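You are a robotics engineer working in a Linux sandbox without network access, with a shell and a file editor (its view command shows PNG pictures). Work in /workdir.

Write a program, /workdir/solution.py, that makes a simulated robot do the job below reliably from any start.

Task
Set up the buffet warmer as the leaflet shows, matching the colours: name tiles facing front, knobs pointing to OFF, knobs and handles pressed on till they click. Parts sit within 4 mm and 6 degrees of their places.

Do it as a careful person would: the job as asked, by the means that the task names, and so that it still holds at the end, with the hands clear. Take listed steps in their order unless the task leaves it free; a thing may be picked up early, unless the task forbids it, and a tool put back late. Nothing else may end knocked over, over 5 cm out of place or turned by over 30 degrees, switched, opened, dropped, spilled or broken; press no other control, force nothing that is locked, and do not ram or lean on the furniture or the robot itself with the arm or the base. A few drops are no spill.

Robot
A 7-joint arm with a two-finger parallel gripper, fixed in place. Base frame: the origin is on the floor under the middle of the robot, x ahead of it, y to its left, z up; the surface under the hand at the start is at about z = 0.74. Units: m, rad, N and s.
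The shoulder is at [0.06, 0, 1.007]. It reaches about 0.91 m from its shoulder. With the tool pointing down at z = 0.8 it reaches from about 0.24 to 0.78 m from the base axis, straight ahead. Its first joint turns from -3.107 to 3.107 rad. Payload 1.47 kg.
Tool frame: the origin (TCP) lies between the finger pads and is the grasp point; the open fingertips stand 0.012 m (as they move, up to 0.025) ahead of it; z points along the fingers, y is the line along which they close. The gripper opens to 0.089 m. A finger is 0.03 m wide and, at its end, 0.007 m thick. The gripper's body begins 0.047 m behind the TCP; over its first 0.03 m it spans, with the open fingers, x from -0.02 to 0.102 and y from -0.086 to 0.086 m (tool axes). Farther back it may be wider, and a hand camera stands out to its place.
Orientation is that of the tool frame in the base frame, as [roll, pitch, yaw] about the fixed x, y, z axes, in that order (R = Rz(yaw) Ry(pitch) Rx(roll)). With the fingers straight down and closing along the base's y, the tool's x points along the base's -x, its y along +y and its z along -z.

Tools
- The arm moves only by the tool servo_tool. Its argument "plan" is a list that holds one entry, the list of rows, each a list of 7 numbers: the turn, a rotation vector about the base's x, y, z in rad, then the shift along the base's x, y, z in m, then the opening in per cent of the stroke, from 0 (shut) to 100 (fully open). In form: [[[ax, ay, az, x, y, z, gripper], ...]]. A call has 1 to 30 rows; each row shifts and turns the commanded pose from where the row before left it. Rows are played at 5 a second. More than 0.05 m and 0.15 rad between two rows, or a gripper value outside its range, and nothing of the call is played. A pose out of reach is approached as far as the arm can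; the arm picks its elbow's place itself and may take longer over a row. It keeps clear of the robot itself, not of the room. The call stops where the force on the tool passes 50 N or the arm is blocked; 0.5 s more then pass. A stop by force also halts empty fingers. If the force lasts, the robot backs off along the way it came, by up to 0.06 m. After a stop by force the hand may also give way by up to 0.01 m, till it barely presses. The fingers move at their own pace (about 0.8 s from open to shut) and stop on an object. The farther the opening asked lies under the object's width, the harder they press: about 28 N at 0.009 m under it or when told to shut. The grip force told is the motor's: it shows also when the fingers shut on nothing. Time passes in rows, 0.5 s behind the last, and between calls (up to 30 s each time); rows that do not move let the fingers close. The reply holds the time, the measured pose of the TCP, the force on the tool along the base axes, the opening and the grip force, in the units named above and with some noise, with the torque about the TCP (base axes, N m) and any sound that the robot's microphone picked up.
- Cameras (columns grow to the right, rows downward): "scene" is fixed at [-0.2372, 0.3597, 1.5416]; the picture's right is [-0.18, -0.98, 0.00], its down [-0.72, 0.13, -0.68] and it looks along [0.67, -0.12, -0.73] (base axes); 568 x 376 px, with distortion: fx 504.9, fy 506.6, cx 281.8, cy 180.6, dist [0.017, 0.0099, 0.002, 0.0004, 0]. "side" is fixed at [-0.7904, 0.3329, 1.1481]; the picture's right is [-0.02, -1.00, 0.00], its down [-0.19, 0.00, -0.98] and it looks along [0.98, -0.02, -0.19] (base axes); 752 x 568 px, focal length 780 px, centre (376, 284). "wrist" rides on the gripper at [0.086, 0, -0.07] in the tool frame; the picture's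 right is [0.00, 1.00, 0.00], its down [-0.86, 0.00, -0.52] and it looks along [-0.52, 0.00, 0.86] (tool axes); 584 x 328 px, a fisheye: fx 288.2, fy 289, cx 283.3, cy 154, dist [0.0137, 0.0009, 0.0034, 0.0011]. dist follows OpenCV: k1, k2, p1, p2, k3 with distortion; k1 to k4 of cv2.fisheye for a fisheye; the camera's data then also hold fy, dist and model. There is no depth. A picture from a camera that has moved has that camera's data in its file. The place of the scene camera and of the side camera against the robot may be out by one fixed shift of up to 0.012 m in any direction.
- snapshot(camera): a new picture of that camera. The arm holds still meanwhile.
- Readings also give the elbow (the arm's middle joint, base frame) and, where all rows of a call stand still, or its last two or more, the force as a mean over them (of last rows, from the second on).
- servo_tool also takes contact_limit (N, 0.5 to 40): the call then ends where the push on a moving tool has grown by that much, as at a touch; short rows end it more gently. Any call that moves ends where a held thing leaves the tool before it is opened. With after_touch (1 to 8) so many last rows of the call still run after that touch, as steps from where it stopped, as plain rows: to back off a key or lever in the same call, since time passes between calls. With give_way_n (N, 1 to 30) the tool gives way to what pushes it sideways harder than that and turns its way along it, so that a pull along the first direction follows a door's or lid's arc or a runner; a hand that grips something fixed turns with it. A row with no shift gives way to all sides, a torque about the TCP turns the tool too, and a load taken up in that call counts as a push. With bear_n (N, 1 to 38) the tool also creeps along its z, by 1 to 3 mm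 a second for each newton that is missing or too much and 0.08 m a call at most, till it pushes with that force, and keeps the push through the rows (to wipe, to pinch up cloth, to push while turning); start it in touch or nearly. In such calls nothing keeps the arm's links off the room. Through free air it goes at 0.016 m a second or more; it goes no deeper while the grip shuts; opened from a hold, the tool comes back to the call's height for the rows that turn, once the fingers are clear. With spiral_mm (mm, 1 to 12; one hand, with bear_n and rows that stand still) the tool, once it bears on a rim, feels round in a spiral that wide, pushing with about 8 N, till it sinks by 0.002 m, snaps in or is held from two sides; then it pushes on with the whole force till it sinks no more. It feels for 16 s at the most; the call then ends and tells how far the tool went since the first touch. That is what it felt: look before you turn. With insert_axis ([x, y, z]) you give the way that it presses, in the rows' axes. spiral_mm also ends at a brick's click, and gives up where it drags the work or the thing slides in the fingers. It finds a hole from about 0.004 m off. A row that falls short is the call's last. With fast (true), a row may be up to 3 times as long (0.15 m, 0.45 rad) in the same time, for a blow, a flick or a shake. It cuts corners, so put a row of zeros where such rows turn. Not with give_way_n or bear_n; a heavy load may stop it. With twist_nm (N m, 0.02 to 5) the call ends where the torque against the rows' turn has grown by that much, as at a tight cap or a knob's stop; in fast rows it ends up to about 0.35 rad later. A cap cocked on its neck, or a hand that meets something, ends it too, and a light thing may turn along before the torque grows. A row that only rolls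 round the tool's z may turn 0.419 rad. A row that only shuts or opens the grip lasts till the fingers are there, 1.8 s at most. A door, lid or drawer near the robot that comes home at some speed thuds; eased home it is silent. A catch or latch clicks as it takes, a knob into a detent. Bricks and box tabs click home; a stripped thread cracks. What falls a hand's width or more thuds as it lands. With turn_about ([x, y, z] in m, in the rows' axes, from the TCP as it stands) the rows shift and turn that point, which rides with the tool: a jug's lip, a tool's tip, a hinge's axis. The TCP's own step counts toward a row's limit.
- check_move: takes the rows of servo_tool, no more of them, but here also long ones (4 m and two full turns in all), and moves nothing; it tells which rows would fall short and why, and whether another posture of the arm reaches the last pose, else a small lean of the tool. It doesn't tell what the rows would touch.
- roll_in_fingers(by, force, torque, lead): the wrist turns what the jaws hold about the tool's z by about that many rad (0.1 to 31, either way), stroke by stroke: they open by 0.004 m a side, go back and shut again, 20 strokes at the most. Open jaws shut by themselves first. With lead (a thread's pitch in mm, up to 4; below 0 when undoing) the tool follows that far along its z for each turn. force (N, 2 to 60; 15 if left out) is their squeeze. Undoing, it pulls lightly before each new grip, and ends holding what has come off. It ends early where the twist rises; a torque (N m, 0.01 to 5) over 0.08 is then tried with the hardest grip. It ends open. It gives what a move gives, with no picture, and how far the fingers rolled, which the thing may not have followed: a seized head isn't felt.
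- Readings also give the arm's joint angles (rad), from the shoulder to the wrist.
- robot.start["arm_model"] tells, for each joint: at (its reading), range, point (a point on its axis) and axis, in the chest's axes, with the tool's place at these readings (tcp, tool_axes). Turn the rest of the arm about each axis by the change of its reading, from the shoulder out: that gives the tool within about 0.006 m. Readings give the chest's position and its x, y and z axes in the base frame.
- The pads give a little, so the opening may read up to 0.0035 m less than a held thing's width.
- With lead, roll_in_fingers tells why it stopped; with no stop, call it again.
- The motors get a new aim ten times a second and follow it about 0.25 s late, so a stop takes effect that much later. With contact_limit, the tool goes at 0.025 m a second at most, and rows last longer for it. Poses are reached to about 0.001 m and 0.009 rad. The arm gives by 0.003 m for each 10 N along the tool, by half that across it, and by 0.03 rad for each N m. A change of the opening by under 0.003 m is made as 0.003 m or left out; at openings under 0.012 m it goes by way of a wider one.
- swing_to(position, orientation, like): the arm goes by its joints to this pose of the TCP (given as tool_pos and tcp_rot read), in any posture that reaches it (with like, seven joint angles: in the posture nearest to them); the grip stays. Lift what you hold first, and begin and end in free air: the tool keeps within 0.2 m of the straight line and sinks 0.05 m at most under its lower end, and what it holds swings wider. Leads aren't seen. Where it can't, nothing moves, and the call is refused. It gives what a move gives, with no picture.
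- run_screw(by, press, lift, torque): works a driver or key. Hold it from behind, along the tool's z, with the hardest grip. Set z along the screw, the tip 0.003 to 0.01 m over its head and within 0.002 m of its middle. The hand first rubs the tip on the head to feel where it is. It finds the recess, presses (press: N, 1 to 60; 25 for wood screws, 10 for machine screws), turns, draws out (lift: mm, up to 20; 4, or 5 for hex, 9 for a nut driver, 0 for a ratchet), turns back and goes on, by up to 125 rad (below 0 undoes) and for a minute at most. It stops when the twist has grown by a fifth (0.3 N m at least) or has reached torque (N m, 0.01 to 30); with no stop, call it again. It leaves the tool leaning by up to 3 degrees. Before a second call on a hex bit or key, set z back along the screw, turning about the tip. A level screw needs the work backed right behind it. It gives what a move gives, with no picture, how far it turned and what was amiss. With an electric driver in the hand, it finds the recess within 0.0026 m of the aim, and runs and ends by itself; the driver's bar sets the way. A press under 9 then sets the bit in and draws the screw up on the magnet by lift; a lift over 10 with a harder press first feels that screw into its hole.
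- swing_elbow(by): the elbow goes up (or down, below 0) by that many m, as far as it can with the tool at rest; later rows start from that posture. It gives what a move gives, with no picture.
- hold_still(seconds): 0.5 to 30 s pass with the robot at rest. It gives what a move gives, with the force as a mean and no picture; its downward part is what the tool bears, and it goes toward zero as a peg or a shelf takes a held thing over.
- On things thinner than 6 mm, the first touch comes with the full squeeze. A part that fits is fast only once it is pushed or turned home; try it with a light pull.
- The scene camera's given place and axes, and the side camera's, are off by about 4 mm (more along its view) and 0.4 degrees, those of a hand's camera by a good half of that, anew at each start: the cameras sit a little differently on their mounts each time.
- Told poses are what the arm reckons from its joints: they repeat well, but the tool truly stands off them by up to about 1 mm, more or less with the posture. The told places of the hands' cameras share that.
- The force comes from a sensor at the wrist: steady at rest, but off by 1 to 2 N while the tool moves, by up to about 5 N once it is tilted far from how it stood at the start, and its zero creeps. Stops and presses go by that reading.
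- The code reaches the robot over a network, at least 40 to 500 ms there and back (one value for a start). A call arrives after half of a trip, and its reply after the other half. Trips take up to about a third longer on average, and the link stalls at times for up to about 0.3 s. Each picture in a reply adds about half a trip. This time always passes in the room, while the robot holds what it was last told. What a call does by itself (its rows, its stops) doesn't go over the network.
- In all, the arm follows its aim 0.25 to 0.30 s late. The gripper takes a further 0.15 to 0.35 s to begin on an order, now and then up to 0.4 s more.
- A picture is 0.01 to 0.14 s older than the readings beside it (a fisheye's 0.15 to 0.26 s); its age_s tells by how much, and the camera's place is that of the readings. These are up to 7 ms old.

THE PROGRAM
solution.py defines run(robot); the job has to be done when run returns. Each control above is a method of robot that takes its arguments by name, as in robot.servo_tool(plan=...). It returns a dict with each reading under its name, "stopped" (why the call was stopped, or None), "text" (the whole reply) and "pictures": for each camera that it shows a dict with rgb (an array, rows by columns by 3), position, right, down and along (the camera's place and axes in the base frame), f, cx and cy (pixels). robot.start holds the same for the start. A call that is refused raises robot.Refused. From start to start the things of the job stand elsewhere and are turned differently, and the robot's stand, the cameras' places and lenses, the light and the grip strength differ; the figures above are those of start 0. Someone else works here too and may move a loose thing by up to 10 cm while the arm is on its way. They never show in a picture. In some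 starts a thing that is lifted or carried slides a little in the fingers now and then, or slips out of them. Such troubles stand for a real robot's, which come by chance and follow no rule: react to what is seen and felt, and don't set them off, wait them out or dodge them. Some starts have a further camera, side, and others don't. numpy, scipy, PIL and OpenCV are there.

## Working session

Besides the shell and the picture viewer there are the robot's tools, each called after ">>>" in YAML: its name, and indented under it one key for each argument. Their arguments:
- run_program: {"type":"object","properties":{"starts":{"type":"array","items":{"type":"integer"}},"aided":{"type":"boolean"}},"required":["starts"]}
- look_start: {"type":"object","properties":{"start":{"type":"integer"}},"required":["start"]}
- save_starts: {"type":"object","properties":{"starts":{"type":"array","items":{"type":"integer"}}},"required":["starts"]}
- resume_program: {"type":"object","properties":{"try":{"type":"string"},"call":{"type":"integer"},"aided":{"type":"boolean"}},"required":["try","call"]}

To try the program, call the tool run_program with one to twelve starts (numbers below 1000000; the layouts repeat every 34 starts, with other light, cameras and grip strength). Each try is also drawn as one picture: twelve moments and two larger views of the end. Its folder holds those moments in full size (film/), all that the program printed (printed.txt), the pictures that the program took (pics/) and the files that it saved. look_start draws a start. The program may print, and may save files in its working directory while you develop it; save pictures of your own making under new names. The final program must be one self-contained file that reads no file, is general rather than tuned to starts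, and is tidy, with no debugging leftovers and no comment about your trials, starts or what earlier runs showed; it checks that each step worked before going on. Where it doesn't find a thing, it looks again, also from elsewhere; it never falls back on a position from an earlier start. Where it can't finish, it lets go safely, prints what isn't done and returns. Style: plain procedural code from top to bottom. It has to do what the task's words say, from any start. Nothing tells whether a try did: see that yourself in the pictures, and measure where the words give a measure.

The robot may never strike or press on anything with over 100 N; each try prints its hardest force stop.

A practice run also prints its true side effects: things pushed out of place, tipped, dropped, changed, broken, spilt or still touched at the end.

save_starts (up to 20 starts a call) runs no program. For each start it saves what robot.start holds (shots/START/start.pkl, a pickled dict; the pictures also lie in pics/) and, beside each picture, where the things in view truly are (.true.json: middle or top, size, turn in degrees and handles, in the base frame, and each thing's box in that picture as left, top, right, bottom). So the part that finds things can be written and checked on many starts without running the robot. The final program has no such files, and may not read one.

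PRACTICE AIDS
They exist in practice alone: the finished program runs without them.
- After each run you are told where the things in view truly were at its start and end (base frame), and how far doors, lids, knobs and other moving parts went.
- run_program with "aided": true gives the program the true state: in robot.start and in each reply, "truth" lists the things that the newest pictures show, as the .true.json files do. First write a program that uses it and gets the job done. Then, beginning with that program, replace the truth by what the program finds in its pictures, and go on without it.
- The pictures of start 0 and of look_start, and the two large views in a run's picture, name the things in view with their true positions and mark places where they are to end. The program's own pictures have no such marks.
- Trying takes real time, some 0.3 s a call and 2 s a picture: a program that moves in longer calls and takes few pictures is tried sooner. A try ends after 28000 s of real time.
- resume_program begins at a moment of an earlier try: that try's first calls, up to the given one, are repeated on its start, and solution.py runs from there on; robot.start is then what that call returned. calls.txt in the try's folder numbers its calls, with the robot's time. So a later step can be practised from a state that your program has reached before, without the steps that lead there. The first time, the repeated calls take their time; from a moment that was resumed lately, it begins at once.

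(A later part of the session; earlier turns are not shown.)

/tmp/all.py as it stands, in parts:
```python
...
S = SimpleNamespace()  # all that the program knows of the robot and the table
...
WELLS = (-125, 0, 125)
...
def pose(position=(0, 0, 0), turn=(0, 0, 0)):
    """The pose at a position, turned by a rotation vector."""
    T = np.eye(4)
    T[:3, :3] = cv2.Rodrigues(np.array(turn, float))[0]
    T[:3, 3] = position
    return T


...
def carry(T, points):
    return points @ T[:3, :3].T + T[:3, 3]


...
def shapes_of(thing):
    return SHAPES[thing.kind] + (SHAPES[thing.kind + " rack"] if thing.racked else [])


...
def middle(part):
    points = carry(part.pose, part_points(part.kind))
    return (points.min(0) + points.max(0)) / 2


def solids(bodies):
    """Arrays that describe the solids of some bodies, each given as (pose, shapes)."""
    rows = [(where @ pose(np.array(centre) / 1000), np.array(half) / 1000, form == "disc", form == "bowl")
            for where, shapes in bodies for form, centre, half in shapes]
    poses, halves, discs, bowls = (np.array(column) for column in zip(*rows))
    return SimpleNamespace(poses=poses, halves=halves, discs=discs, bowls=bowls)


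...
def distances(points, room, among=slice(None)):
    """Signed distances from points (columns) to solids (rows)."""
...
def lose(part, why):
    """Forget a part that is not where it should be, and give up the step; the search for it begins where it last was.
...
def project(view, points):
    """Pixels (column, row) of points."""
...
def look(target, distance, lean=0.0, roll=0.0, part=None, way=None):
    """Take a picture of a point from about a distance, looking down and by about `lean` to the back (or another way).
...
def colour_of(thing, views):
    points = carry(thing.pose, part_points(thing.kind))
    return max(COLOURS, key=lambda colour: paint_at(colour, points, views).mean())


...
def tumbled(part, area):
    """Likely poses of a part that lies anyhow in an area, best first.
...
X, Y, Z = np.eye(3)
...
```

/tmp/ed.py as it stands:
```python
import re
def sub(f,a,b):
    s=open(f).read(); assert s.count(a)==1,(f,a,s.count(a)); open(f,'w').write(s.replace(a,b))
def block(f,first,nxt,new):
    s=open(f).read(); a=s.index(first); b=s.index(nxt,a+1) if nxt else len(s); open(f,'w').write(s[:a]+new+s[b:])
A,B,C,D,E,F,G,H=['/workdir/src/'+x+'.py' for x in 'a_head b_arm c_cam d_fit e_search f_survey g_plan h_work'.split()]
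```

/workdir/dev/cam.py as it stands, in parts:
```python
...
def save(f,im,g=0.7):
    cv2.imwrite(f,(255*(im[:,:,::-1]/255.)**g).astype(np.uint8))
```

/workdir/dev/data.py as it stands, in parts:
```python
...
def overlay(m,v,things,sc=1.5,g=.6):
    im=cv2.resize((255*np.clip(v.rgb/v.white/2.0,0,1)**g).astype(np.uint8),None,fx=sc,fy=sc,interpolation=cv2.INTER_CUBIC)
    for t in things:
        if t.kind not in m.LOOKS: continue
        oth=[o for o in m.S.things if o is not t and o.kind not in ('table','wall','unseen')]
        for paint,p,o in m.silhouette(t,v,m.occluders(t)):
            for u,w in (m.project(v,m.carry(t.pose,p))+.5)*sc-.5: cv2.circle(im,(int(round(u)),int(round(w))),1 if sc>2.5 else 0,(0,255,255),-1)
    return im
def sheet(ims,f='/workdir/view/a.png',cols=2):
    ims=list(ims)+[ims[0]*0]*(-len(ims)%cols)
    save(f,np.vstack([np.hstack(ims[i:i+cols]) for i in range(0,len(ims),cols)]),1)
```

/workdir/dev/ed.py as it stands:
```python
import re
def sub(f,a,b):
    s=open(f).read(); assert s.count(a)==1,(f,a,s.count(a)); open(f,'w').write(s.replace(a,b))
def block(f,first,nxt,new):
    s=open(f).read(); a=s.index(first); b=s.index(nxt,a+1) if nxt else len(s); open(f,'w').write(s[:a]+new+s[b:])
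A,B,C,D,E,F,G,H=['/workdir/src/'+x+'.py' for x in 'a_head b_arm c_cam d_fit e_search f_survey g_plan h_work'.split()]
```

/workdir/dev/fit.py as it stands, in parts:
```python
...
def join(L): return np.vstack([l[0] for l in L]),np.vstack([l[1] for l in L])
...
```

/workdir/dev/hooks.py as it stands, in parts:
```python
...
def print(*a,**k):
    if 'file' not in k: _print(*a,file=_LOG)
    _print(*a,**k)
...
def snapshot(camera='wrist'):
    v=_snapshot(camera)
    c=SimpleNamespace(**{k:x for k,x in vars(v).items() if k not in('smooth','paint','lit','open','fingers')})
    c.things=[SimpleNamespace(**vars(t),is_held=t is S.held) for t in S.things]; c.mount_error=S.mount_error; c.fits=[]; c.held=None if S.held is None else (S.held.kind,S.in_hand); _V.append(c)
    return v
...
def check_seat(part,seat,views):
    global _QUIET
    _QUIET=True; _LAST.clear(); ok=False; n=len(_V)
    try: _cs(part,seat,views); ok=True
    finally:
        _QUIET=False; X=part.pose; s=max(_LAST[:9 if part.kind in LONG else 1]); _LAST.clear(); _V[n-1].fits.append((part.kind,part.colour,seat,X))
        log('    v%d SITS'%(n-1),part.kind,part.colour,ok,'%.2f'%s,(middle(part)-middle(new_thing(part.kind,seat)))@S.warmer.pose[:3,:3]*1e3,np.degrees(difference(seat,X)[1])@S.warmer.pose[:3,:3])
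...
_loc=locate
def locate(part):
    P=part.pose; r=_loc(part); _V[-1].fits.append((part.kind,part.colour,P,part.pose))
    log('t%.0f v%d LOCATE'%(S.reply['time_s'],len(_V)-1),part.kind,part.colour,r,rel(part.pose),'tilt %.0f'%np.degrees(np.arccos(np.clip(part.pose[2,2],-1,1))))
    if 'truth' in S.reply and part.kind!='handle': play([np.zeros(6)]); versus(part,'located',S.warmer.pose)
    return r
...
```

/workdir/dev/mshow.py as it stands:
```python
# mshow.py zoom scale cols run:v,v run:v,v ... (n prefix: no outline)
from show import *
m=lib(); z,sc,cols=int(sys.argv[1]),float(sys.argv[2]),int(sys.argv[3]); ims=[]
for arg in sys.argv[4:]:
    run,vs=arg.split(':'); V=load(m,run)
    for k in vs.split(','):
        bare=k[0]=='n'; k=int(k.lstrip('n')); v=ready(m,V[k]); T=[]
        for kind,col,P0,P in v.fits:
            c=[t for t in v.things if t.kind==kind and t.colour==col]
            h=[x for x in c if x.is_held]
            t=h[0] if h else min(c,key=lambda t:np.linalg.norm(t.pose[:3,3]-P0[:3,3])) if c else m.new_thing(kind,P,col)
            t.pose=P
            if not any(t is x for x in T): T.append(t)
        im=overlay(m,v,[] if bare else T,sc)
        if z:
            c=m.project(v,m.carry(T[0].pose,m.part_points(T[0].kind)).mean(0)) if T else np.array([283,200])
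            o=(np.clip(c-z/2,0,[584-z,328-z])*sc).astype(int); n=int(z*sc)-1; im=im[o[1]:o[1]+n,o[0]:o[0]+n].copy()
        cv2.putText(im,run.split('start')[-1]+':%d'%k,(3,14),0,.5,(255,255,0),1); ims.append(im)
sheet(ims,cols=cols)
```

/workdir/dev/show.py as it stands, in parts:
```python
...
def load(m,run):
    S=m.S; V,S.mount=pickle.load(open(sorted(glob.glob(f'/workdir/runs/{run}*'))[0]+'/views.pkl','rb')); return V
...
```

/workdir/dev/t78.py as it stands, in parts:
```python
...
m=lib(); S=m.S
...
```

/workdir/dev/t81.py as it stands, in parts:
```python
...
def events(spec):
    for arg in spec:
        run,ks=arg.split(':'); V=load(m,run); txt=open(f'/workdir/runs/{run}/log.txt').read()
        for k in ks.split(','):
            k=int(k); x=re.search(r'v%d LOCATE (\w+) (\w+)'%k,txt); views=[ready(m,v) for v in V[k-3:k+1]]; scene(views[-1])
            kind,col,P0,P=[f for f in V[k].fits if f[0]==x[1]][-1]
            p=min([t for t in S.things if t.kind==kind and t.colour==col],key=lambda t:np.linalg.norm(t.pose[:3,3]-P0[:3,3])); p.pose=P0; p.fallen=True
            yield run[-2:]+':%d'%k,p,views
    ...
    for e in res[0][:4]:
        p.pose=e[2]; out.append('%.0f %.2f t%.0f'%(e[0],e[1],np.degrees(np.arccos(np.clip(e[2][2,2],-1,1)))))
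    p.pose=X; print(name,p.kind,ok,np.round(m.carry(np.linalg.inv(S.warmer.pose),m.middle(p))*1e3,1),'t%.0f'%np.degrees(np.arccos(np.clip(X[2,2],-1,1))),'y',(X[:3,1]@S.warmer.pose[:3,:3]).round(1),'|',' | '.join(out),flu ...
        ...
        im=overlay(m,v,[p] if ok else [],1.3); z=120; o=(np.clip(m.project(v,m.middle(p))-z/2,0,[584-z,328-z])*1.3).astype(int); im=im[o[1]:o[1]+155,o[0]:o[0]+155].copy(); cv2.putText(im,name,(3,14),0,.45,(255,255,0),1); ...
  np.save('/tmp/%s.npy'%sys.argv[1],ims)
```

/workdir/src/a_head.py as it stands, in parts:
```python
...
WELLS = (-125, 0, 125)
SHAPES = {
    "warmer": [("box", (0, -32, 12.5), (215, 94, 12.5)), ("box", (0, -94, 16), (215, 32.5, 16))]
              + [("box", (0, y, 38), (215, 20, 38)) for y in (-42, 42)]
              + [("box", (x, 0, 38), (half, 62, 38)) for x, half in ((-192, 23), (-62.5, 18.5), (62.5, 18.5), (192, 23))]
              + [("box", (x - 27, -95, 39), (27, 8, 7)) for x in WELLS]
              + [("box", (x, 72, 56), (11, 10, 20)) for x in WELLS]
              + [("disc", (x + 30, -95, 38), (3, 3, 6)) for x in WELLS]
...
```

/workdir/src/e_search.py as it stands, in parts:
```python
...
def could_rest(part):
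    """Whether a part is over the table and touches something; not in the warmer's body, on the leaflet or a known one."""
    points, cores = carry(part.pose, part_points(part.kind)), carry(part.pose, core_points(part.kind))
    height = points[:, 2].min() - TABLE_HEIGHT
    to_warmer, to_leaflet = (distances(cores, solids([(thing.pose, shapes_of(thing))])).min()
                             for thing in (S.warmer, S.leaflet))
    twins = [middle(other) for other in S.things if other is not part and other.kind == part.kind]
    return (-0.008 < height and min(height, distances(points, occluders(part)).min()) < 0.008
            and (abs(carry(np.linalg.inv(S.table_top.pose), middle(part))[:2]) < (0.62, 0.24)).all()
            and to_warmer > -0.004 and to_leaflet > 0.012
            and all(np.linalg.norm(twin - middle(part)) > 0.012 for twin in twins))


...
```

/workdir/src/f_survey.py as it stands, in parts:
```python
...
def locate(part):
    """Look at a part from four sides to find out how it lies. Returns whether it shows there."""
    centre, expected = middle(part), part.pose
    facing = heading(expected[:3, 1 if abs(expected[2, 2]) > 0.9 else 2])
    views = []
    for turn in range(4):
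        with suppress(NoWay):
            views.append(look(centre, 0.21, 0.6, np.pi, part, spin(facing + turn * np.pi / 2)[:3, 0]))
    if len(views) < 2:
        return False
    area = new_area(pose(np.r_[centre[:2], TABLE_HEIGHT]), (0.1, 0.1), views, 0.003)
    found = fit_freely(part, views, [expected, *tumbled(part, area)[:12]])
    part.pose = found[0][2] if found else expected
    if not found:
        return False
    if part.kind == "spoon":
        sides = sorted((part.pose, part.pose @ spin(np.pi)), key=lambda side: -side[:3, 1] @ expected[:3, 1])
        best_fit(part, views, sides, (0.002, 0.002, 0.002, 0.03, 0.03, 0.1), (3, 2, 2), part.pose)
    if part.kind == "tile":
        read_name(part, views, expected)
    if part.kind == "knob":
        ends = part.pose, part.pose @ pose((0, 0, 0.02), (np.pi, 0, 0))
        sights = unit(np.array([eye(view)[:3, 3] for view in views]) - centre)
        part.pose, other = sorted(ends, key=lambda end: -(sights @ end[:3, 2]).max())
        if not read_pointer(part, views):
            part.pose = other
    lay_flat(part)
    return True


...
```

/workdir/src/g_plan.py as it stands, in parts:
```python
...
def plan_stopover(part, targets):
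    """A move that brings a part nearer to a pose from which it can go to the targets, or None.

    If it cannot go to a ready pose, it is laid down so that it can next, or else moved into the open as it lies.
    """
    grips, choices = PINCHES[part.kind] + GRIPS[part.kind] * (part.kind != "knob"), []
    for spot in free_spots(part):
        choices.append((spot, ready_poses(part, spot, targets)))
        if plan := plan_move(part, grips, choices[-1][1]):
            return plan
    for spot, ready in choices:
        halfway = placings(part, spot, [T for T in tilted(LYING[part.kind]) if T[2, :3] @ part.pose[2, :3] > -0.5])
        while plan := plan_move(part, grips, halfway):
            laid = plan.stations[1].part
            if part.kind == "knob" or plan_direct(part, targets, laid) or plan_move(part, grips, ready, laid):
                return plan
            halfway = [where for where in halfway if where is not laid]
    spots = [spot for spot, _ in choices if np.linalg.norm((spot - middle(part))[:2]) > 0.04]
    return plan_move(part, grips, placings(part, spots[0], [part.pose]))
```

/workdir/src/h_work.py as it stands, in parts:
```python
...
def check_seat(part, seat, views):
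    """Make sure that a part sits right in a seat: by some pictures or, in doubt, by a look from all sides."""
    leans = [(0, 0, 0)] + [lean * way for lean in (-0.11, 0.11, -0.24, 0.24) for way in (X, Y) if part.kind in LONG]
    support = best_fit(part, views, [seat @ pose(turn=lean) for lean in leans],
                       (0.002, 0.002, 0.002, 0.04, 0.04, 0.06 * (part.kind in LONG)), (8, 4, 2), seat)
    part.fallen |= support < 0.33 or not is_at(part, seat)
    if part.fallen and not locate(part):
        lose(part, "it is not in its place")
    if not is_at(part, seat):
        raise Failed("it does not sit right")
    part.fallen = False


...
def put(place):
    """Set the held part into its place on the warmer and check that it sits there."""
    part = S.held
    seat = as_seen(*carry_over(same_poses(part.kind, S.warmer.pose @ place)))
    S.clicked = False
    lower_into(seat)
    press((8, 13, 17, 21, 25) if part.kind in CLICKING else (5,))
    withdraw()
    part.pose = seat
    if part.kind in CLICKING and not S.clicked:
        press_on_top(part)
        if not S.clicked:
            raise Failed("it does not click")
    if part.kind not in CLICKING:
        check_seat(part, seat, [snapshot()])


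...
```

```bash
cd /workdir/dev && python mshow.py 0 0.72 3 032_start32:n13,n14,n15,n25,n26,n28 032_start59:n13,n14,n15 032_start108:n25,n26,n28 032_start61:n40,n41,n42 && for s in 36 61 26; do echo == $s; grep -v "^      above" ../runs/032_start$s/log.txt | sed -n '/DROP/,$p' | grep -v "fit warmer\|shows\|slid\|play {}\|bear_n" | cut -c1-190 | head -26; done
```

```text
== 36
    DROP knob None at [193.  183.9 127.7] r[-67.2 -10.2 144.2]
    t329 NEWPOS white heat knob [215. 342. 755.] tilt 99 yaw 120.0 tool [255.6 291.2 888.3] was [array([299., 288., 750.]), array([342., 331., 750.])]
      TRUE placed-est [228.7 191.6 -32.2] yaw 114.6 tilt 0
a knob: it is not in the fingers
t332 v24 SEARCH knob None fallen True [193.  183.9 127.6] r[-67.2 -10.3 144.2]
    v26 FREE knob 70 0.72 [238.4 185.1  17.5] r[ 88.1  75.3 -87. ]; 67 0.71 [238.4 185.1  17.5] r[ 97.6 -20.3 -14.5]
    v30 FREE knob 119 0.68 [238.6 185.   17.6] r[ 61.  -83.2  46.6]; 118 0.67 [238.6 184.9  17.6] r[ 88.4  75.3 -87.4]
t377 v30 LOCATE knob None True [238.6 185.1  14.1] r[ 88.9 -17.1 -17.1] tilt 90
      TRUE located-est [-0.9 -0.3  0.8] yaw 5.3 tilt 99
    STOPOVER knob 46s None
    v31 fit knob 0.67 d [0.1 0.5 0. ] t [0. 0. 0.] [198.8 134.7  -0.2] r[  -0.    -0.  -138.7]
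t417 TAKE knob None cost 3.2 w30 grip z [-0.  0. -1.] x [ 1. -0. -0.] at [198.8 134.7  -0.2] r[  -0.    -0.  -139.3] [ 1.  -0.  -0.   2.5  0.   0.7  1.1]
    v32 fit knob 0.61 d [0.1 0.  0. ] t [0. 0. 0.] [198.9 134.7  -0.2] r[  -0.    -0.  -139.3]
    v33 fit knob 0.34 d [-0.2 -0.  -0.3] t [ 0. -0.  0.] in hand
      TRUE in hand-est [-0.4 -0.3 -0.1] yaw 0.7 tilt 0
    t499 NEWPOS white heat knob [640. 310. 782.] tilt 0 yaw 137.0 tool [640.3 311.6 798. ] was []
      TRUE placed-est [-1.6  1.3 -0.2] yaw 0.6 tilt 0
    v34 fit knob 0.54 d [-0.9  0.2  0. ] t [0. 0. 0.] [-95.9 -94.8  32. ] r[0. 0. 0.]
      pointer True 2.9
    t528 play {'turn_about': [0.002025157450291526, 0.0015786594740572202, -0.02550756210081795]} asked [0. 0. 0.] went [-0.1  0.   0. ] F [-0.7  2.7  0.3] gap 30.0 |  
    v35 fit knob 0.70 d [ 0.  -0.7  0. ] t [0. 0. 0.] [-95.  -95.7  32. ] r[0. 0. 0.]
      pointer True -2.3
    STOPOVER knob 20s None
    v36 fit knob 0.64 d [0.1 0.2 0. ] t [0. 0. 0.] [134.6  96.1  -0.2] r[  0.    0.  115.1]
    STOPOVER knob 4s None
a knob: no grip reaches both it and its place
== 61
    DROP crock yellow at [-178.4  -42.4  160.6] r[-0.2 -0.2  0.7]
    t422 NEWPOS yellow crock [261. 368. 786.] tilt 87 yaw -139.0 tool [340.2 475.3 980.7] was []
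    t422 NEWPOS yellow name tile [287. 180. 774.] tilt 0 yaw -35.0 tool [340.2 475.3 980.7] was [array([291., 185., 774.])]
    t422 NEWPOS red name tile [161. 262. 774.] tilt 14 yaw -35.0 tool [340.2 475.3 980.7] was [array([184., 290., 774.])]
    t422 NEWPOS green name tile [223. 219. 774.] tilt 14 yaw -35.0 tool [340.2 475.3 980.7] was [array([237., 238., 774.])]
    t424 NEWPOS yellow crock [257. 365. 785.] tilt 87 yaw -139.0 tool [340.4 476.2 980.7] was [array([261., 368., 786.])]
      TRUE placed-est [  16.2 -177.9  -18.1] yaw -91.9 tilt 87
the yellow crock: it is not in the fingers
t425 v32 SEARCH crock yellow fallen True [-177.5  -41.8  160.9] r[-0.2 -0.1  0.7]
    v34 FREE crock 53 0.39 [-141.3 -173.6   54.2] r[78.4 67.9 63.4]; 50 0.35 [-307.3  -11.8    0.4] r[-0.7  0.3 -0.2]
    v38 FREE crock 
t465 v38 LOCATE crock yellow False [-141.3 -173.6   54.2] r[78.4 67.9 63.4] tilt 96
      TRUE located-est [-5.1 -0.3 -5.1] yaw -175.6 tilt 87
    v42 FREE crock 113 0.37 [-307.   -10.8    0.2] r[-0.3 -0.1 -0.2]
t503 v42 LOCATE crock yellow True [-307.   -10.6   -0.1] r[   0.   -0. -170.] tilt 0
      TRUE located-est [ 198.2 -167.3    7. ] yaw 78.1 tilt 87
    v43 fit crock 0.46 d [-0.1  0.   0. ] t [-0. -0. -0.] [-307.1  -10.6   -0.1] r[   0.   -0. -170.]
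t518 TAKE crock yellow cost 4.4 w7 grip z [-0.1  0.3 -1. ] x [-0.  -1.  -0.3] at [-307.1  -10.6   -0.1] r[   0.   -0. -170.] [ 1.5  0.7 -0.1  1.2 -0.2  1.3 -0.7]
    v44 fit crock 0.39 d [-0.1  0.   0. ] t [-0. -0. -0.] [-307.2  -10.6   -0.1] r[   0.   -0. -170.]
    t544 NEWPOS buffet warmer [450. 388. 783.] tilt 0 yaw -48.0 tool [331.3 494.7 932.1] was [array([445., 391., 783.])]
    t544 NEWPOS white heat knob [501. 225. 782.] tilt 0 yaw -48.0 tool [331.3 494.7 932.1] was [array([412., 320., 782.]), array([497., 228., 782.])]
    t544 NEWPOS white heat knob [417. 317. 782.] tilt 0 yaw -47.0 tool [331.3 494.7 932.1] was [array([412., 320., 782.]), array([497., 228., 782.]), array([501., 225., 782.])]
    t544 NEWPOS white heat knob [332. 409. 782.] tilt 0 yaw -47.0 tool [331.3 494.7 932.1] was [array([417., 317., 782.])]
    v45 fit crock 0.00 d [-0.  0. -0.] t [ 0. -0.  0.] in hand
      TRUE in hand-est [ -82.8 -154.   113.7] yaw 27.8 tilt 87
the yellow crock: it does not go into its seat
== 26
    DROP crock yellow at [-176.3  -32.4  159.8] r[ -0.2  -0.1 -33.9]
    t495 NEWPOS yellow crock [335. 466. 779.] tilt 1 yaw -36.0 tool [473.4 535.5 979.8] was []
    t495 NEWPOS yellow name tile [376. 318. 774.] tilt 14 yaw -39.0 tool [473.4 535.5 979.8] was [array([381., 326., 774.])]
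    t495 NEWPOS green name tile [298. 332. 749.] tilt 108 yaw -39.0 tool [473.4 535.5 979.8] was [array([322., 373., 774.])]
    t497 NEWPOS yellow crock [335. 470. 778.] tilt 0 yaw -54.0 tool [473.4 535.5 979.8] was [array([335., 466., 779.])]
    t497 NEWPOS green name tile [294. 327. 743.] tilt 90 yaw -40.0 tool [473.4 535.5 979.8] was [array([322., 373., 774.]), array([298., 332., 749.])]
      TRUE placed-est [ -74.8 -197.8  -24.9] yaw -12.4 tilt 0
the yellow crock: it is not in the fingers
t498 v31 SEARCH crock yellow fallen True [-176.6  -32.6  160.1] r[ -0.2  -0.1 -33.8]
    v33 FREE crock 39 0.48 [-198.9 -197.3   -0.3] r[-0.3  0.1  0.7]; 37 0.46 [-199.2 -197.4   -0.3] r[  0.5   0.7 163.3]
    v37 FREE crock 166 0.43 [-200.1 -196.1    0.6] r[-0.2  0.2  0.7]; 163 0.42 [-200.4 -196.5    0.6] r[  -0.8   -0.5 -158. ]
t543 v37 LOCATE crock yellow True [-200.  -196.     0.1] r[  0.    0.  123.9] tilt 0
      TRUE located-est [ 0.1 -1.8 -0. ] yaw -136.3 tilt 0
    v38 fit crock 0.73 d [ 1.6 -0.4  0. ] t [0. 0. 0.] [-198.3 -196.4    0.1] r[  0.    0.  123.9]
t559 TAKE crock yellow cost 1.2 w7 grip z [-0.1 -0.  -1. ] x [-0.  1. -0.] at [-198.3 -196.4    0.1] r[  0.    0.  123.9] [ 0.9  0.3  0.   1.9  0.1  1.  -0. ]
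    v39 fit crock 0.65 d [-0.  -0.2  0. ] t [0. 0. 0.] [-198.3 -196.6    0.1] r[  0.    0.  123.9]
    v40 fit crock 0.22 d [-0.3 -0.   0.4] t [ 0. -0.  0.] in hand
      TRUE in hand-est [-0.8 -0.5 -1.1] yaw -16.5 tilt 0
    t610 NEWPOS yellow crock [521. 568. 803.] tilt 0 yaw -103.0 tool [524.6 524.1 844.5] was []
    v45 FREE crock 119 0.41 [-124.3    1.1   24.7] r[  1.  -1. -45.]; 116 0.41 [-124.2    1.4   24.6] r[ 0.3 -1.6 46. ]
t640 v45 LOCATE crock yellow True [-125.2    0.7   24.7] r[  0.   -0.  -66.9] tilt 0
      TRUE located-est [-0.7 -1.7  0.5] yaw 5.5 tilt 0
    v41 SITS crock yellow True 0.54 [-0.1  1.1 -0.3] [  0.   -0.  -21.9]
      TRUE placed-est [-0.8 -0.9  0.1] yaw -61.4 tilt 0
    v46 fit crock 0.87 d [ 0.8 -0.8  0. ] t [0. 0. 0.] [-323.8    5.9    0.1] r[ 0.   0.  -3.5]
t656 TAKE crock red cost 1.3 w7 grip z [-0.1 -0.3 -1. ] x [ 0.  -1.   0.3] at [-323.8    5.9    0.1] r[ 0.   0.  -3.5] [ 1.2  0.8  0.   1.2  0.   0.9 -0.4]
```

View /workdir/view/a.png

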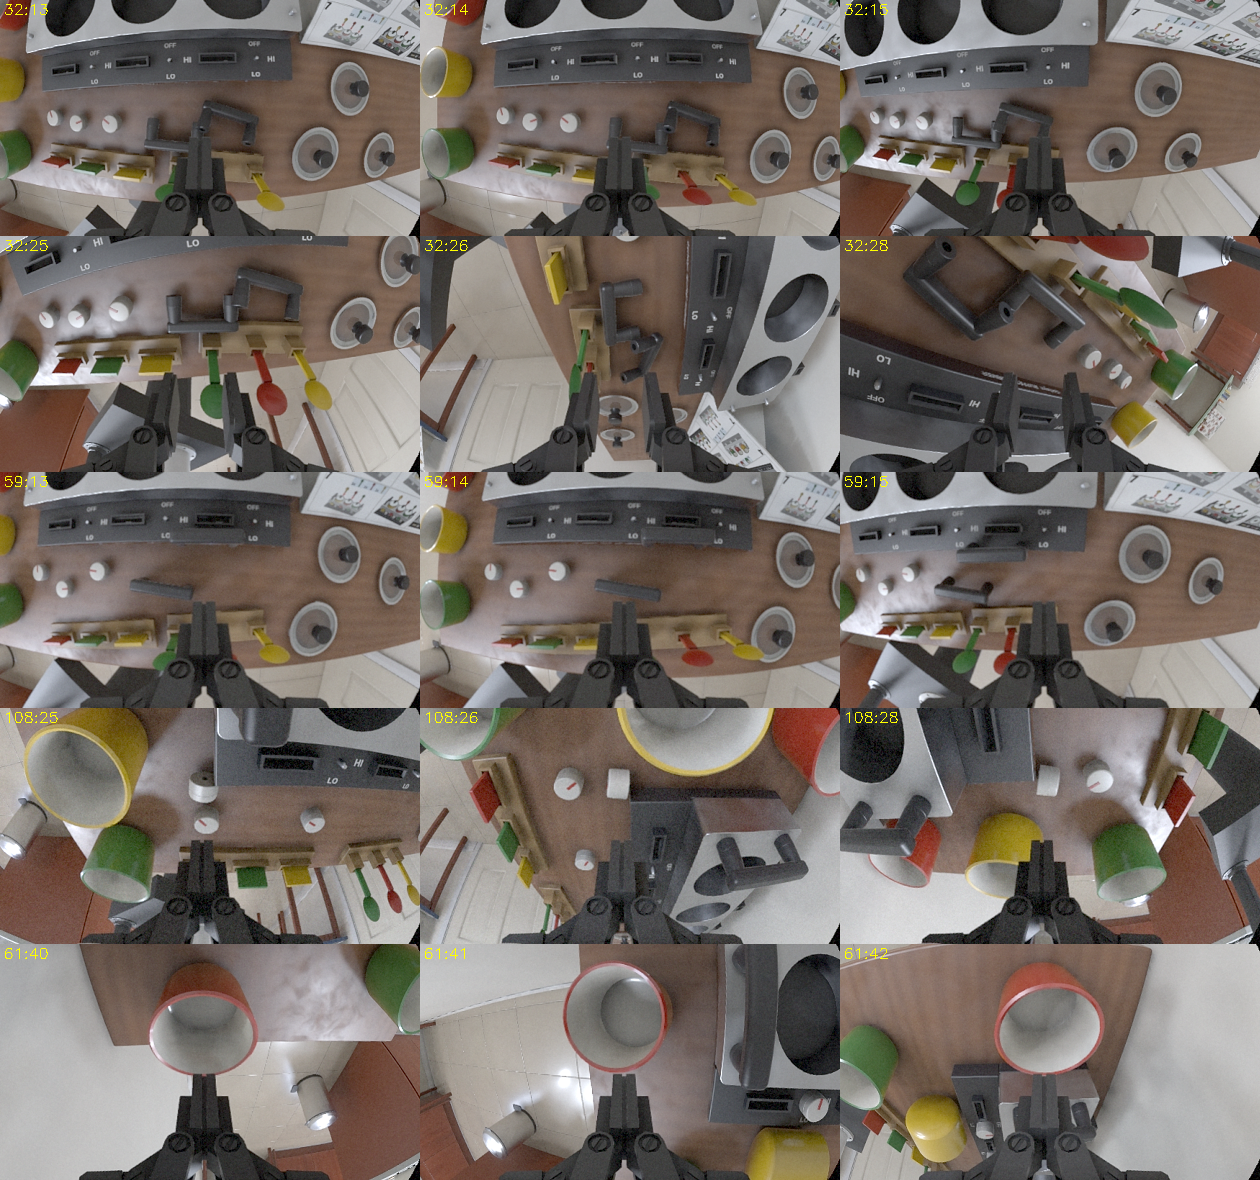

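```bash
cd /workdir/dev && grep -v "^      above" ../runs/032_start26/log.txt | sed -n '/TAKE tile/,$p' | grep -v "fit warmer\|slid\|bear_n" | cut -c1-200 | head -90; echo == 36; grep -v "^      above" ../runs/032_start36/log.txt | sed -n '/TAKE knob/,/DROP/p' | cut -c1-200 | head -30; grep -n "def colour_of" -A14 ../src/d_fit.py; grep -n "def paint_at" -A10 ../src/d_fit.py; cat t78.py | head -30
```

```text
t943 TAKE tile yellow cost 2.6 w6 grip z [ 0.  0. -1.] x [-1.  0. -0.] at [ -67.3 -274.5   12.2] r[0.  0.  7.1] [ 0.8  0.1  0.   2.2 -0.   0.8 -1.8]
    v67 fit tile 0.29 d [ 1.7 -2.5  0. ] t [ 0.   0.  -5.9] [ -65.6 -277.    12.2] r[0.  0.  1.2]
      shows 0.23
    t956 play {'contact_limit': 6} asked [ -0.3  -0.4 -45. ] went [  0.6  -0.8 -23.3] F [-0.3  0.7  0.8] gap 18.5 | stopped in row 2: the force on the tool changed by as much a 
the yellow tile: the fingers did not get hold of it
t959 v68 SEARCH tile yellow fallen False [ -65.6 -277.    12.2] r[0.  0.  1.2]
    v71 fit tile 0.76 d [ 1.8 -5.3  0. ] t [ 0.   0.  -0.2] [ -66.  -287.6   12.2] r[0.  0.  2.1]
      shows 0.85
t975 TAKE tile yellow cost 2.6 w44 grip z [-0.   0.2 -1. ] x [-0.   1.   0.2] at [ -66.  -287.6   12.2] r[0.  0.  2.1] [ 0.8 -0.1  0.   2.5  0.   0.5 -0.1]
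    v72 fit tile 0.72 d [-0.3 -0.1  0. ] t [ 0.   0.  -0.2] [ -66.3 -287.7   12.2] r[0.  0.  1.9]
      shows 0.80
    t989 play {} asked [0. 0. 0.] went [-0.1  0.1  0. ] F [-0.3  0.2  2.3] gap 44.0 |  
    DROP tile yellow at [ 141.6 -200.3   91.1] r[-21.4 -36.3   1.7]
    t1001 NEWPOS yellow name tile [461. 339. 762.] tilt 180 yaw 144.0 tool [577.9 271.  866. ] was [array([381., 326., 774.]), array([376., 318., 774.])]
      TRUE placed-est [ 133.5 -117.3  -31.8] yaw -174.4 tilt 180
the yellow tile: it is not in the fingers
t1004 v73 SEARCH tile yellow fallen True [ 141.4 -200.2   91.2] r[-21.4 -36.3   1.7]
    v75 FREE tile 56 0.72 [ -40.4 -212.4   16.9] r[-122.5   -6.4 -126.7]; 55 0.70 [ -16.7 -210.7    1.5] r[0.3 0.1 5.4]
    v79 FREE tile 124 0.65 [ -40.3 -212.5   22.6] r[-124.3   -6.4 -125.6]; 100 0.52 [ -13.3 -209.7   45.3] r[ -9.4 179.7  -0.1]
t1043 v79 LOCATE tile yellow True [ -18.3 -210.5   44.2] r[ -8.2 179.8  -0. ] tilt 180
      TRUE located-est [-0.2 -1.7 -0. ] yaw 0.4 tilt 180
    v80 fit tile 0.84 d [ 1.5 -0.6  0. ] t [ 0. -0.  1.] [ -16.8 -211.1   44.2] r[ -9.7 179.7  -0. ]
      shows 0.86
    STOPOVER tile 48s ('[-355.1 -187.4   44.2] r[ -9.7 179.7  -0. ]', 'cost 0.0')
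t1052 TAKE tile yellow cost 0.0 w44 grip z [ 0.  -0.2  1. ] x [0.  1.  0.2] at [ -16.8 -211.1   44.2] r[ -9.7 179.7  -0. ] [ 0.7  0.5 -0.   1.6 -0.   1.1 -0.2]
    v81 fit tile 0.84 d [-0.1  0.   0. ] t [-0.  -0.  -0.2] [ -16.9 -211.1   44.2] r[ -9.4 179.8  -0. ]
      shows 0.91
    t1095 play {} asked [0. 0. 0.] went [ 0.7 -0.1  0.1] F [ 0.2  0.4 -0.4] gap 44.0 |  
    v82 fit tile 0.39 d [ 0.4 -0.   0.8] t [-0.   0.2  0. ] in hand
      TRUE in hand-est [-2.2  0.1 -0.3] yaw 0.3 tilt 180
    v86 FREE tile 167 0.69 [-356.5 -187.4   44.5] r[ -7.9 179.7  -1.1]
t1148 v86 LOCATE tile yellow True [-356.5 -187.7   44.2] r[ -7.9 179.8  -0. ] tilt 180
    v87 fit tile 0.89 d [ 2.  -0.3  0. ] t [0.  0.  1.2] [-354.4 -187.9   44.2] r[ -9.8 179.7  -0. ]
      shows 0.82
    STOPOVER tile 41s ('[-371.6 -202.     3.2] r[-84.1  37.8 -37.8]', 'cost 4.8')
t1159 TAKE tile yellow cost 4.8 w44 grip z [0.  0.5 0.9] x [ 0.  -0.9  0.5] at [-354.4 -187.9   44.2] r[ -9.8 179.7  -0. ] [ 2.   0.3 -0.7  2.3 -0.3  0.1 -2.4]
    v88 fit tile 0.69 d [-2.3 -0.3  0. ] t [ 0.   0.  -0.1] [-356.7 -188.2   44.2] r[ -9.5 179.7  -0. ]
      shows 0.71
    t1208 play {} asked [0. 0. 0.] went [0.1 0.1 0.2] F [ 0.7  0.2 -0.3] gap 44.0 |  
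    v89 fit tile 0.56 d [ 0.3  0.  -0.2] t [0.  0.1 0. ] in hand
      TRUE in hand-est [ 0.9  0.2 -1.5] yaw 0.3 tilt 90
    t1239 NEWPOS yellow name tile [226. 581. 743.] tilt 90 yaw -90.0 tool [212.3 581.1 765.1] was []
    v93 FREE tile 116 0.66 [-371.7 -200.4    3.5] r[-84.7  37.6 -38.5]; 116 0.66 [-371.7 -200.4    3.5] r[44.  99.  97.6]
t1267 v93 LOCATE tile yellow True [-371.7 -200.4    3.2] r[-84.1  38.  -38. ] tilt 90
      TRUE located-est [ 0.2 -1.5 -0. ] yaw 0.3 tilt 90
    v94 fit tile 0.91 d [ 1.1 -0.6  0. ] t [0.  0.  0.2] [-370.6 -201.     3.2] r[-84.1  37.8 -37.8]
      shows 0.89
t1276 TAKE tile yellow cost 5.7 w44 grip z [ 0.   0.8 -0.6] x [ 0.  -0.6 -0.8] at [-370.6 -201.     3.2] r[-84.1  37.8 -37.8] [ 0.9  1.1  0.1  0.9  0.5  1.6 -2.2]
    v95 fit tile 0.68 d [-0.  -0.1  0. ] t [0.  0.  0.2] [-370.6 -201.1    3.2] r[-84.2  37.7 -37.7]
      shows 0.71
    t1296 play {} asked [0. 0. 0.] went [-0.2 -0.1  0. ] F [ 0.3 -0.4 -0.9] gap 44.0 |  
    v96 fit tile 0.64 d [-0.8 -0.   0. ] t [ 0.  -0.2  0. ] in hand
      TRUE in hand-est [0.8 0.5 0.1] yaw -0.3 tilt 0
    t1331 NEWPOS yellow name tile [438. 515. 794.] tilt 0 yaw -41.0 tool [421.4 495.4 807.4] was []
    v101 FREE tile 106 0.64 [-152.9  -94.3   76.4] r[  -1.6 -179.9    1.7]; 90 0.65 [-152.8  -94.9   32.4] r[-0.9 -0.2 -0.7]
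t1359 v101 LOCATE tile yellow True [-153.   -94.7   32.2] r[-0.  0. -1.] tilt 0
      TRUE located-est [ 0.3 -1.3 -0. ] yaw 1.6 tilt 0
    v97 SITS tile yellow True 0.92 [-1.   0.3  0.2] [-0.  0. -1.]
      TRUE placed-est [-0.6 -1.   0.2] yaw 0.6 tilt 0
    v102 fit tile 0.81 d [ 1.5 -1.1  0. ] t [0.  0.  0.9] [-217.1 -285.1   12.2] r[0.  0.  2.7]
      shows 0.82
t1368 TAKE tile red cost 1.0 w6 grip z [ 0.3  0.  -0.9] x [-0.9  0.  -0.3] at [-217.1 -285.1   12.2] r[0.  0.  2.7] [ 1.3  0.2 -0.   2.1 -0.4  1.  -0.9]
    v103 fit tile 0.72 d [0.5 1.1 0. ] t [ 0.   0.  -0.7] [-216.6 -284.    12.2] r[0.  0.  2.1]
      shows 0.49
    t1385 play {} asked [0. 0. 0.] went [ 0.  -0.1 -0.1] F [ 0.8  0.  -0.8] gap 6.0 |  
    v104 fit tile 0.17 d [-0.2 -0.  -0.1] t [-0.  -0.1 -0. ] in hand
      TRUE in hand-est [ 1.9 -0.9 -0.9] yaw -0.4 tilt 1
    t1410 NEWPOS red name tile [531. 433. 794.] tilt 0 yaw -42.0 tool [528.8 435.9 822.1] was []
    v105 SITS tile red True 0.88 [-0.2  0.9 -0.2] [-0.2 -0.1  0.2]
      TRUE placed-est [-1.5 -0.7  0.2] yaw -0.4 tilt 0
t1414 v106 SEARCH tile green fallen False [ 179.7 -126.2    0.2] r[ 0.   0.  -3.5]
    v108 FREE tile 2 0.31 [ -10.7 -309.4   10.3] r[ 2.8  1.4 54.6]
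    v112 FREE tile 
t1448 v112 LOCATE tile green False [ -10.7 -309.4   10.3] r[ 2.8  1.4 54.6] tilt 3
      TRUE located-est [-125.5  -22.3  -29.1] yaw -53.0 tilt 90
    v121 FREE tile 53 0.53 [-136.8 -307.6    4. ] r[   8.3  120.2 -121.8]; 51 0.54 [-135.1 -351.6    4.8] r[-12.9 123.8 122.6]
    v125 FREE tile 121 0.68 [-134.4 -352.4    3.3] r[   1.1 -127.1 -126. ]; 120 0.68 [-156.9 -330.9    3.3] r[68.6 70.7 69.4]
t1524 v125 LOCATE tile green True [-135.4 -308.4    3.2] r[90.   0.9  0.9] tilt 90
      TRUE located-est [-0.4 -1.9 -0. ] yaw 0.4 tilt 90
    v126 fit tile 0.82 d [ 0.9 -1.8  0. ] t [0.  0.  0.1] [-134.4 -310.2    3.2] r[90.  1.  1.]
      shows 0.91
    STOPOVER tile 13s ('[-355.  -187.6    0.2] r[  0.    0.  131.6]', 'cost 8.6')
t1533 TAKE tile green cost 8.6 w44 grip z [ 0.  -0.8 -0.6] x [ 0.  -0.6  0.8] at [-134.4 -310.2    3.2] r[90.  1.  1.] [ 2.5  0.7 -1.7  3.1 -0.8 -0.9 -2.1]
    swing refused [ 1.9  0.5 -1.6  2.2 -1.3 -0.5 -0.7] [ 2.5  1.  -2.5  2.3 -2.  -1.4 -1.1] [ 257.6  282.  1120. ] it found no way there; nothing moved
    swing refused [ 1.9  0.5 -1.6  2.2 -1.3 -0.5 -0.7] [ 2.6  1.  -2.   3.1 -1.2 -1.  -1.8] [242.6 260.5 860. ] it found no way there; nothing moved
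    swing refused [ 1.9  0.5 -1.6  2.2 -1.3 -0.5 -0.7] [ 2.7  1.1 -2.4  3.1 -1.6 -1.1 -1.6] [226.5 237.6 900. ] it found no way there; nothing moved
    swing refused [ 1.9  0.5 -1.6  2.2 -1.3 -0.5 -0.7] [ 2.7  1.3 -2.6  3.  -1.9 -1.2 -1.4] [210.5 214.6 940. ] it found no way there; nothing moved
    swing refused [ 1.9  0.5 -1.6  2.2 -1.3 -0.5 -0.7] [ 2.9  1.1 -2.6  2.8 -2.  -1.  -1.2] [230.5 243.3 980. ] it found no way there; nothing moved
    swing refused [ 2.   0.5 -1.7  2.2 -1.4 -0.4 -0.6] [ 2.6  1.2 -2.6  2.7 -2.  -1.3 -1.3] [ 223.6  233.5 1020. ] it found no way there; nothing moved
    swing refused [ 2.2  0.6 -2.   2.1 -1.7 -0.6 -0.3] [ 2.6  1.  -2.5  2.4 -2.  -1.3 -1.1] [ 257.6  282.  1070. ] it found no way there; nothing moved
== 36
t266 TAKE knob None cost 2.9 w30 grip z [ 0.  0. -1.] x [-1.  0. -0.] at [135.7 157.2  -0.2] r[  0.    0.  110.4] [ 0.9 -0.1  0.   2.6  0.   0.7 -0.3]
    v18 fit knob 0.71 d [ 0.1 -0.   0. ] t [0. 0. 0.] [135.9 157.2  -0.2] r[  0.    0.  110.4]
      shows 0.78
    t275 NEWPOS white heat knob [342. 331. 750.] tilt 0 yaw -109.0 tool [298.3 288.7 814.1] was [array([269., 348., 750.]), array([299., 288., 750.]), array([371., 246., 750.])]
    t282 play {} asked [0. 0. 0.] went [ 0.  -0.1  0.2] F [-0.2 -0.4  0. ] gap 0.0 |  
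a knob: the fingers did not get hold of it
t286 v19 SEARCH knob None fallen False [135.9 157.2  -0.2] r[  0.    0.  110.4]
    v22 fit knob 0.69 d [-0.5  0.2  0. ] t [0. 0. 0.] [ 54.2 137.4  -0.2] r[  0.    0.  156.5]
      shows 0.74
t305 TAKE knob None cost 2.8 w30 grip z [ 0. -0. -1.] x [-0.  1. -0.] at [ 54.2 137.4  -0.2] r[  0.    0.  157.3] [ 0.7 -0.  -0.   2.5 -0.   0.7  0.3]
    v23 fit knob 0.58 d [0.  0.2 0. ] t [0. 0. 0.] [ 54.2 137.6  -0.2] r[  0.    0.  157.3]
      shows 0.52
    t321 play {} asked [0. 0. 0.] went [0.1 0.1 0. ] F [-0.1 -0.4  0. ] gap 30.0 |  
    DROP knob None at [193.  183.9 127.7] r[-67.2 -10.2 144.2]
t417 TAKE knob None cost 3.2 w30 grip z [-0.  0. -1.] x [ 1. -0. -0.] at [198.8 134.7  -0.2] r[  -0.    -0.  -139.3] [ 1.  -0.  -0.   2.5  0.   0.7  1.1]
    v32 fit knob 0.61 d [0.1 0.  0. ] t [0. 0. 0.] [198.9 134.7  -0.2] r[  -0.    -0.  -139.3]
      shows 0.47
    t433 play {} asked [0. 0. 0.] went [0. 0. 0.] F [-0.5 -0.6  0.2] gap 30.0 |  
    v33 fit knob 0.34 d [-0.2 -0.  -0.3] t [ 0. -0.  0.] in hand
      slid [-0.2 -0.  -0.3]
      TRUE in hand-est [-0.4 -0.3 -0.1] yaw 0.7 tilt 0
    v33 fit warmer 0.85 d [-0.   0.3  0. ] t [ 0.  0. -0.] [ 0. -0.  0.] r[ 0.  0. -0.]
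    t490 play {'bear_n': 8, 'insert_axis': [0, 0, -1]} asked [0. 0. 0.] went [ 0.4  0.6 -0.2] F [-2.7 -2.1  8.8] gap 30.0 |  
    t492 play {'bear_n': 13, 'insert_axis': [0, 0, -1]} asked [-0.3 -0.3  0. ] went [-0.1 -0.1 -0.1] F [-3.9 -2.1 13.6] gap 30.0 |  
    t494 play {'bear_n': 17, 'insert_axis': [0, 0, -1]} asked [-0.5 -0.3  0. ] went [ 0.2 -0.2 -0.7] F [-5.4 -2.9 16.1] gap 30.0 |  
    t496 play {'bear_n': 21, 'insert_axis': [0, 0, -1]} asked [-0.7 -0.4  0. ] went [-0.1  0.  -3.6] F [-5.7 -3.3 20. ] gap 30.0 |  heard: snap
    t499 NEWPOS white heat knob [640. 310. 782.] tilt 0 yaw 137.0 tool [640.3 311.6 798. ] was []
      TRUE placed-est [-1.6  1.3 -0.2] yaw 0.6 tilt 0
    v34 fit knob 0.54 d [-0.9  0.2  0. ] t [0. 0. 0.] [-95.9 -94.8  32. ] r[0. 0. 0.]
      pointer True 2.9
183:def colour_of(thing, views):
184-    points = carry(thing.pose, part_points(thing.kind))
185-    return max(COLOURS, key=lambda colour: paint_at(colour, points, views).mean())
186-
187-
188-def read_pointer(knob, views):
189-    """Turn a knob's pose so that its y axis follows the red pointer. Returns whether its top shows that, and no hole."""
190-    x, y = np.meshgrid(*[np.linspace(-0.013, 0.013, 66)] * 2)
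191-    top, radius = carry(knob.pose, np.stack([x, y, 0 * x + 0.0202], -1)), np.hypot(x, y)
192-    count, redness, brightness = 1e-6, 0.0, 0.0
193-    for view in views:
194-        pixels = project(view, top)
195-        shown = sample(view.open, pixels) * max(unit(eye(view)[:3, 3] - top[33, 33]) @ knob.pose[:3, 2], 0) ** 2
196-        red, green, blue = np.moveaxis(sample(view.smooth, pixels), -1, 0)
197-        count, brightness = count + shown, brightness + shown * red
173:def paint_at(paint, points, views):
174-    """How well some points agree with a paint, in the mean over the views that show them."""
175-    count, total = 1e-6, 0.0
176-    for view in views:
177-        pixels = project(view, points.reshape(1, -1, 3))
178-        shown = sample(view.open, pixels)
179-        count, total = count + shown, total + shown * sample(view.paint[paint], pixels)
180-    return (total / count).reshape(points.shape[:-1])
181-
182-
183-def colour_of(thing, views):
from show import *
import re
m=lib(); S=m.S
def scene(v):
    S.held=None
    for t in S.things:
        if t.kind=='table': S.table_top=t
        if t.kind=='warmer': S.warmer=t
        if t.kind=='leaflet': S.leaflet=t
    S.things=[t for t in S.things if t.kind!='unseen']
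    S.frame=S.warmer.pose@m.spin(np.pi*(S.warmer.pose[:2,1]@S.warmer.pose[:2,3]<0)); S.back=S.table_top.pose[:3,1]
def cases(runs):
    for run in runs:
        txt=open(f'/workdir/runs/{run}/log.txt').read(); V=load(m,run)
        for blk in txt.split('DROP')[1:]:
            x=re.search(r'v(\d+) SEARCH (\w+) (\w+) fallen True \[(.*?)\]',blk); k=int(x[1]); views=[ready(m,v) for v in V[k:k+3]]; scene(views[0])
            yield run[-2:]+':%d'%k,x[2],None if x[3]=='None' else x[3],views,m.carry(S.warmer.pose,np.array(x[4].split(),float)/1e3)
if __name__=='__main__':
  ims=[]
  for name,kind,col,views,lost in cases(sys.argv[2:]):
    p=m.new_thing(kind,np.eye(4),col); t0=time.time(); got=[]
    m.locate=lambda part:got.append(part.pose)
    ff=m.fit_freely; res=[]
    def fit_freely(*a): res.append(ff(*a)); return res[-1]
    m.fit_freely=fit_freely
    m.find_fallen(p,m.new_area(m.frame(np.r_[lost[:2],.74],m.UP,S.frame[:3,0]),(.22,.22),views,.004)); m.fit_freely=ff
    out=[]
    for P in got:
        p.pose=P; e=[e for e in res[0] if e[2] is P][0]; out.append('%.0f %.2f %s t%.0f'%(e[0],e[1],np.round(m.carry(np.linalg.inv(S.warmer.pose),m.middle(p))*1e3),np.degrees(np.arccos(np.clip(P[2,2],-1,1)))))
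    print(name,kind,'%.0fs'%(time.time()-t0),' | '.join(out),flush=True)
```

```bash
cd /workdir && cat > /tmp/e1.py <<'EOF'
import sys; sys.path.insert(0,'/workdir/dev')
from ed import *
sub(E,'''    to_warmer, to_leaflet = (distances(cores, solids([(thing.pose, shapes_of(thing))])).min()
                             for thing in (S.warmer, S.leaflet))
''','''    to_warmer = distances(cores, solids([(S.warmer.pose, BODY)])).min()
    to_leaflet = distances(cores, solids([(S.leaflet.pose, SHAPES["leaflet"])])).min()
''')
sub(A,'''SHAPES = {
    "warmer": [("box", (0, -32, 12.5), (215, 94, 12.5)), ("box", (0, -94, 16), (215, 32.5, 16))]
              + [("box", (0, y, 38), (215, 20, 38)) for y in (-42, 42)]
              + [("box", (x, 0, 38), (half, 62, 38)) for x, half in ((-192, 23), (-62.5, 18.5), (62.5, 18.5), (192, 23))]
              + [("box", (x - 27, -95, 39), (27, 8, 7)) for x in WELLS]
''','''BODY = ([("box", (0, -32, 12.5), (215, 94, 12.5)), ("box", (0, -94, 16), (215, 32.5, 16))]
        + [("box", (0, y, 38), (215, 20, 38)) for y in (-42, 42)]
        + [("box", (x, 0, 38), (half, 62, 38)) for x, half in ((-192, 23), (-62.5, 18.5), (62.5, 18.5), (192, 23))])
SHAPES = {
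    "warmer": BODY + [("box", (x - 27, -95, 39), (27, 8, 7)) for x in WELLS]
''')
sub(F,'''def locate(part):
    """Look at a part from four sides to find out how it lies. Returns whether it shows there."""''','''def locate(part, *likely):
    """Look at a part from four sides to find out how it lies, perhaps in a likely pose. Returns whether it shows there."""''')
sub(F,'''[expected, *tumbled(part, area)[:12]])
    part.pose = found[0][2] if found else expected
    if not found:
        return False
''','''[expected, *likely, *tumbled(part, area)[:12]])
    part.pose = found[0][2] if found else expected
    if not found or (part.colour and colour_of(part, views) != part.colour):
        return False
''')
sub(H,'if part.fallen and not locate(part):\n        lose(part, "it is not in its place")','if part.fallen and not locate(part, seat):\n        lose(part, "it is not in its place")')
sub(H,'''        check_seat(part, seat, [snapshot()])''','''        check_seat(part, seat, [look(middle(part), 0.2, 0.7, part=part) if part.kind == "spoon" else snapshot()])''')
sub(G,'''GRIPS[part.kind] * (part.kind != "knob"), []''','''GRIPS[part.kind] * (part.kind != "knob" or part.pose[2, 2] > 0.5), []''')
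EOF
python /tmp/e1.py && sed -i 's/^def locate(part):$/def locate(part,*a):/; s/r=_loc(part);/r=_loc(part,*a);/' dev/hooks.py && ./mk && cd dev && cat > t83.py <<'EOF'
from t81 import *
ims=[]; ff=m.fit_freely
for name,p,views in events(sys.argv[2:]):
    it=iter(views); m.look=lambda *a,**k:next(it); res=[]
    def fit_freely(*a): res.append(ff(*a)); return res[-1]
    m.fit_freely=fit_freely
    L=[S.warmer.pose@m.pose((-.125,.074,.04))] if p.kind=='spoon' else []
    ok=m.locate(p,*L); X=p.pose; out=[]
    for e in res[0][:6]:
        p.pose=e[2]; out.append('%.0f %.2f t%.0f'%(e[0],e[1],np.degrees(np.arccos(np.clip(e[2][2,2],-1,1)))))
    p.pose=X; print(name,p.kind,ok,np.round(m.carry(np.linalg.inv(S.warmer.pose),m.middle(p))*1e3,1),'t%.0f'%np.degrees(np.arccos(np.clip(X[2,2],-1,1))),'y',(X[:3,1]@S.warmer.pose[:3,:3]).round(2),'|',' | '.join(out),flush=True)
    for v in views[::1]:
        im=overlay(m,v,[p] if ok else [],2); z=110 if p.kind=='knob' else 150; im=im if 0 else im; o=(np.clip(m.project(v,m.middle(p))-75,0,[584-150,328-150])*2).astype(int); im=im[o[1]:o[1]+299,o[0]:o[0]+299].copy(); cv2.putText(im,name,(3,14),0,.45,(255,255,0),1); ims.append(im)
np.save('/tmp/%s.npy'%sys.argv[1],ims)
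EOF
(python t83.py a 032_start31:142 032_start62:102 & python t83.py b 032_start108:28 032_start61:38,42; wait); python -c "
from show import *
sheet(list(np.load('/tmp/b.npy')[:8]),cols=4)"
```

```text
31:142 spoon True [-125.5   75.1  101.9] t0 y [0.02 1.   0.  ] | 92 0.61 t1 | 29 0.33 t8
08:28 knob True [-224.9 -138.7   15.4] t0 y [0.23 0.97 0.  ] | 46 0.38 t18 | 45 0.37 t15 | 42 0.36 t18 | 40 0.35 t16 | 40 0.35 t19 | 38 0.35 t23
62:102 spoon True [-125.4   74.5  101.9] t0 y [0.01 1.   0.  ] | 81 0.69 t1 | 46 0.44 t3 | 28 0.37 t6
61:38 crock False [-103.7 -177.6   50.1] t96 y [ 0.1  -0.05  0.99] | 
61:42 crock False [-307.   -10.6   38.2] t0 y [ 0.  1. -0.] | 113 0.37 t0
```

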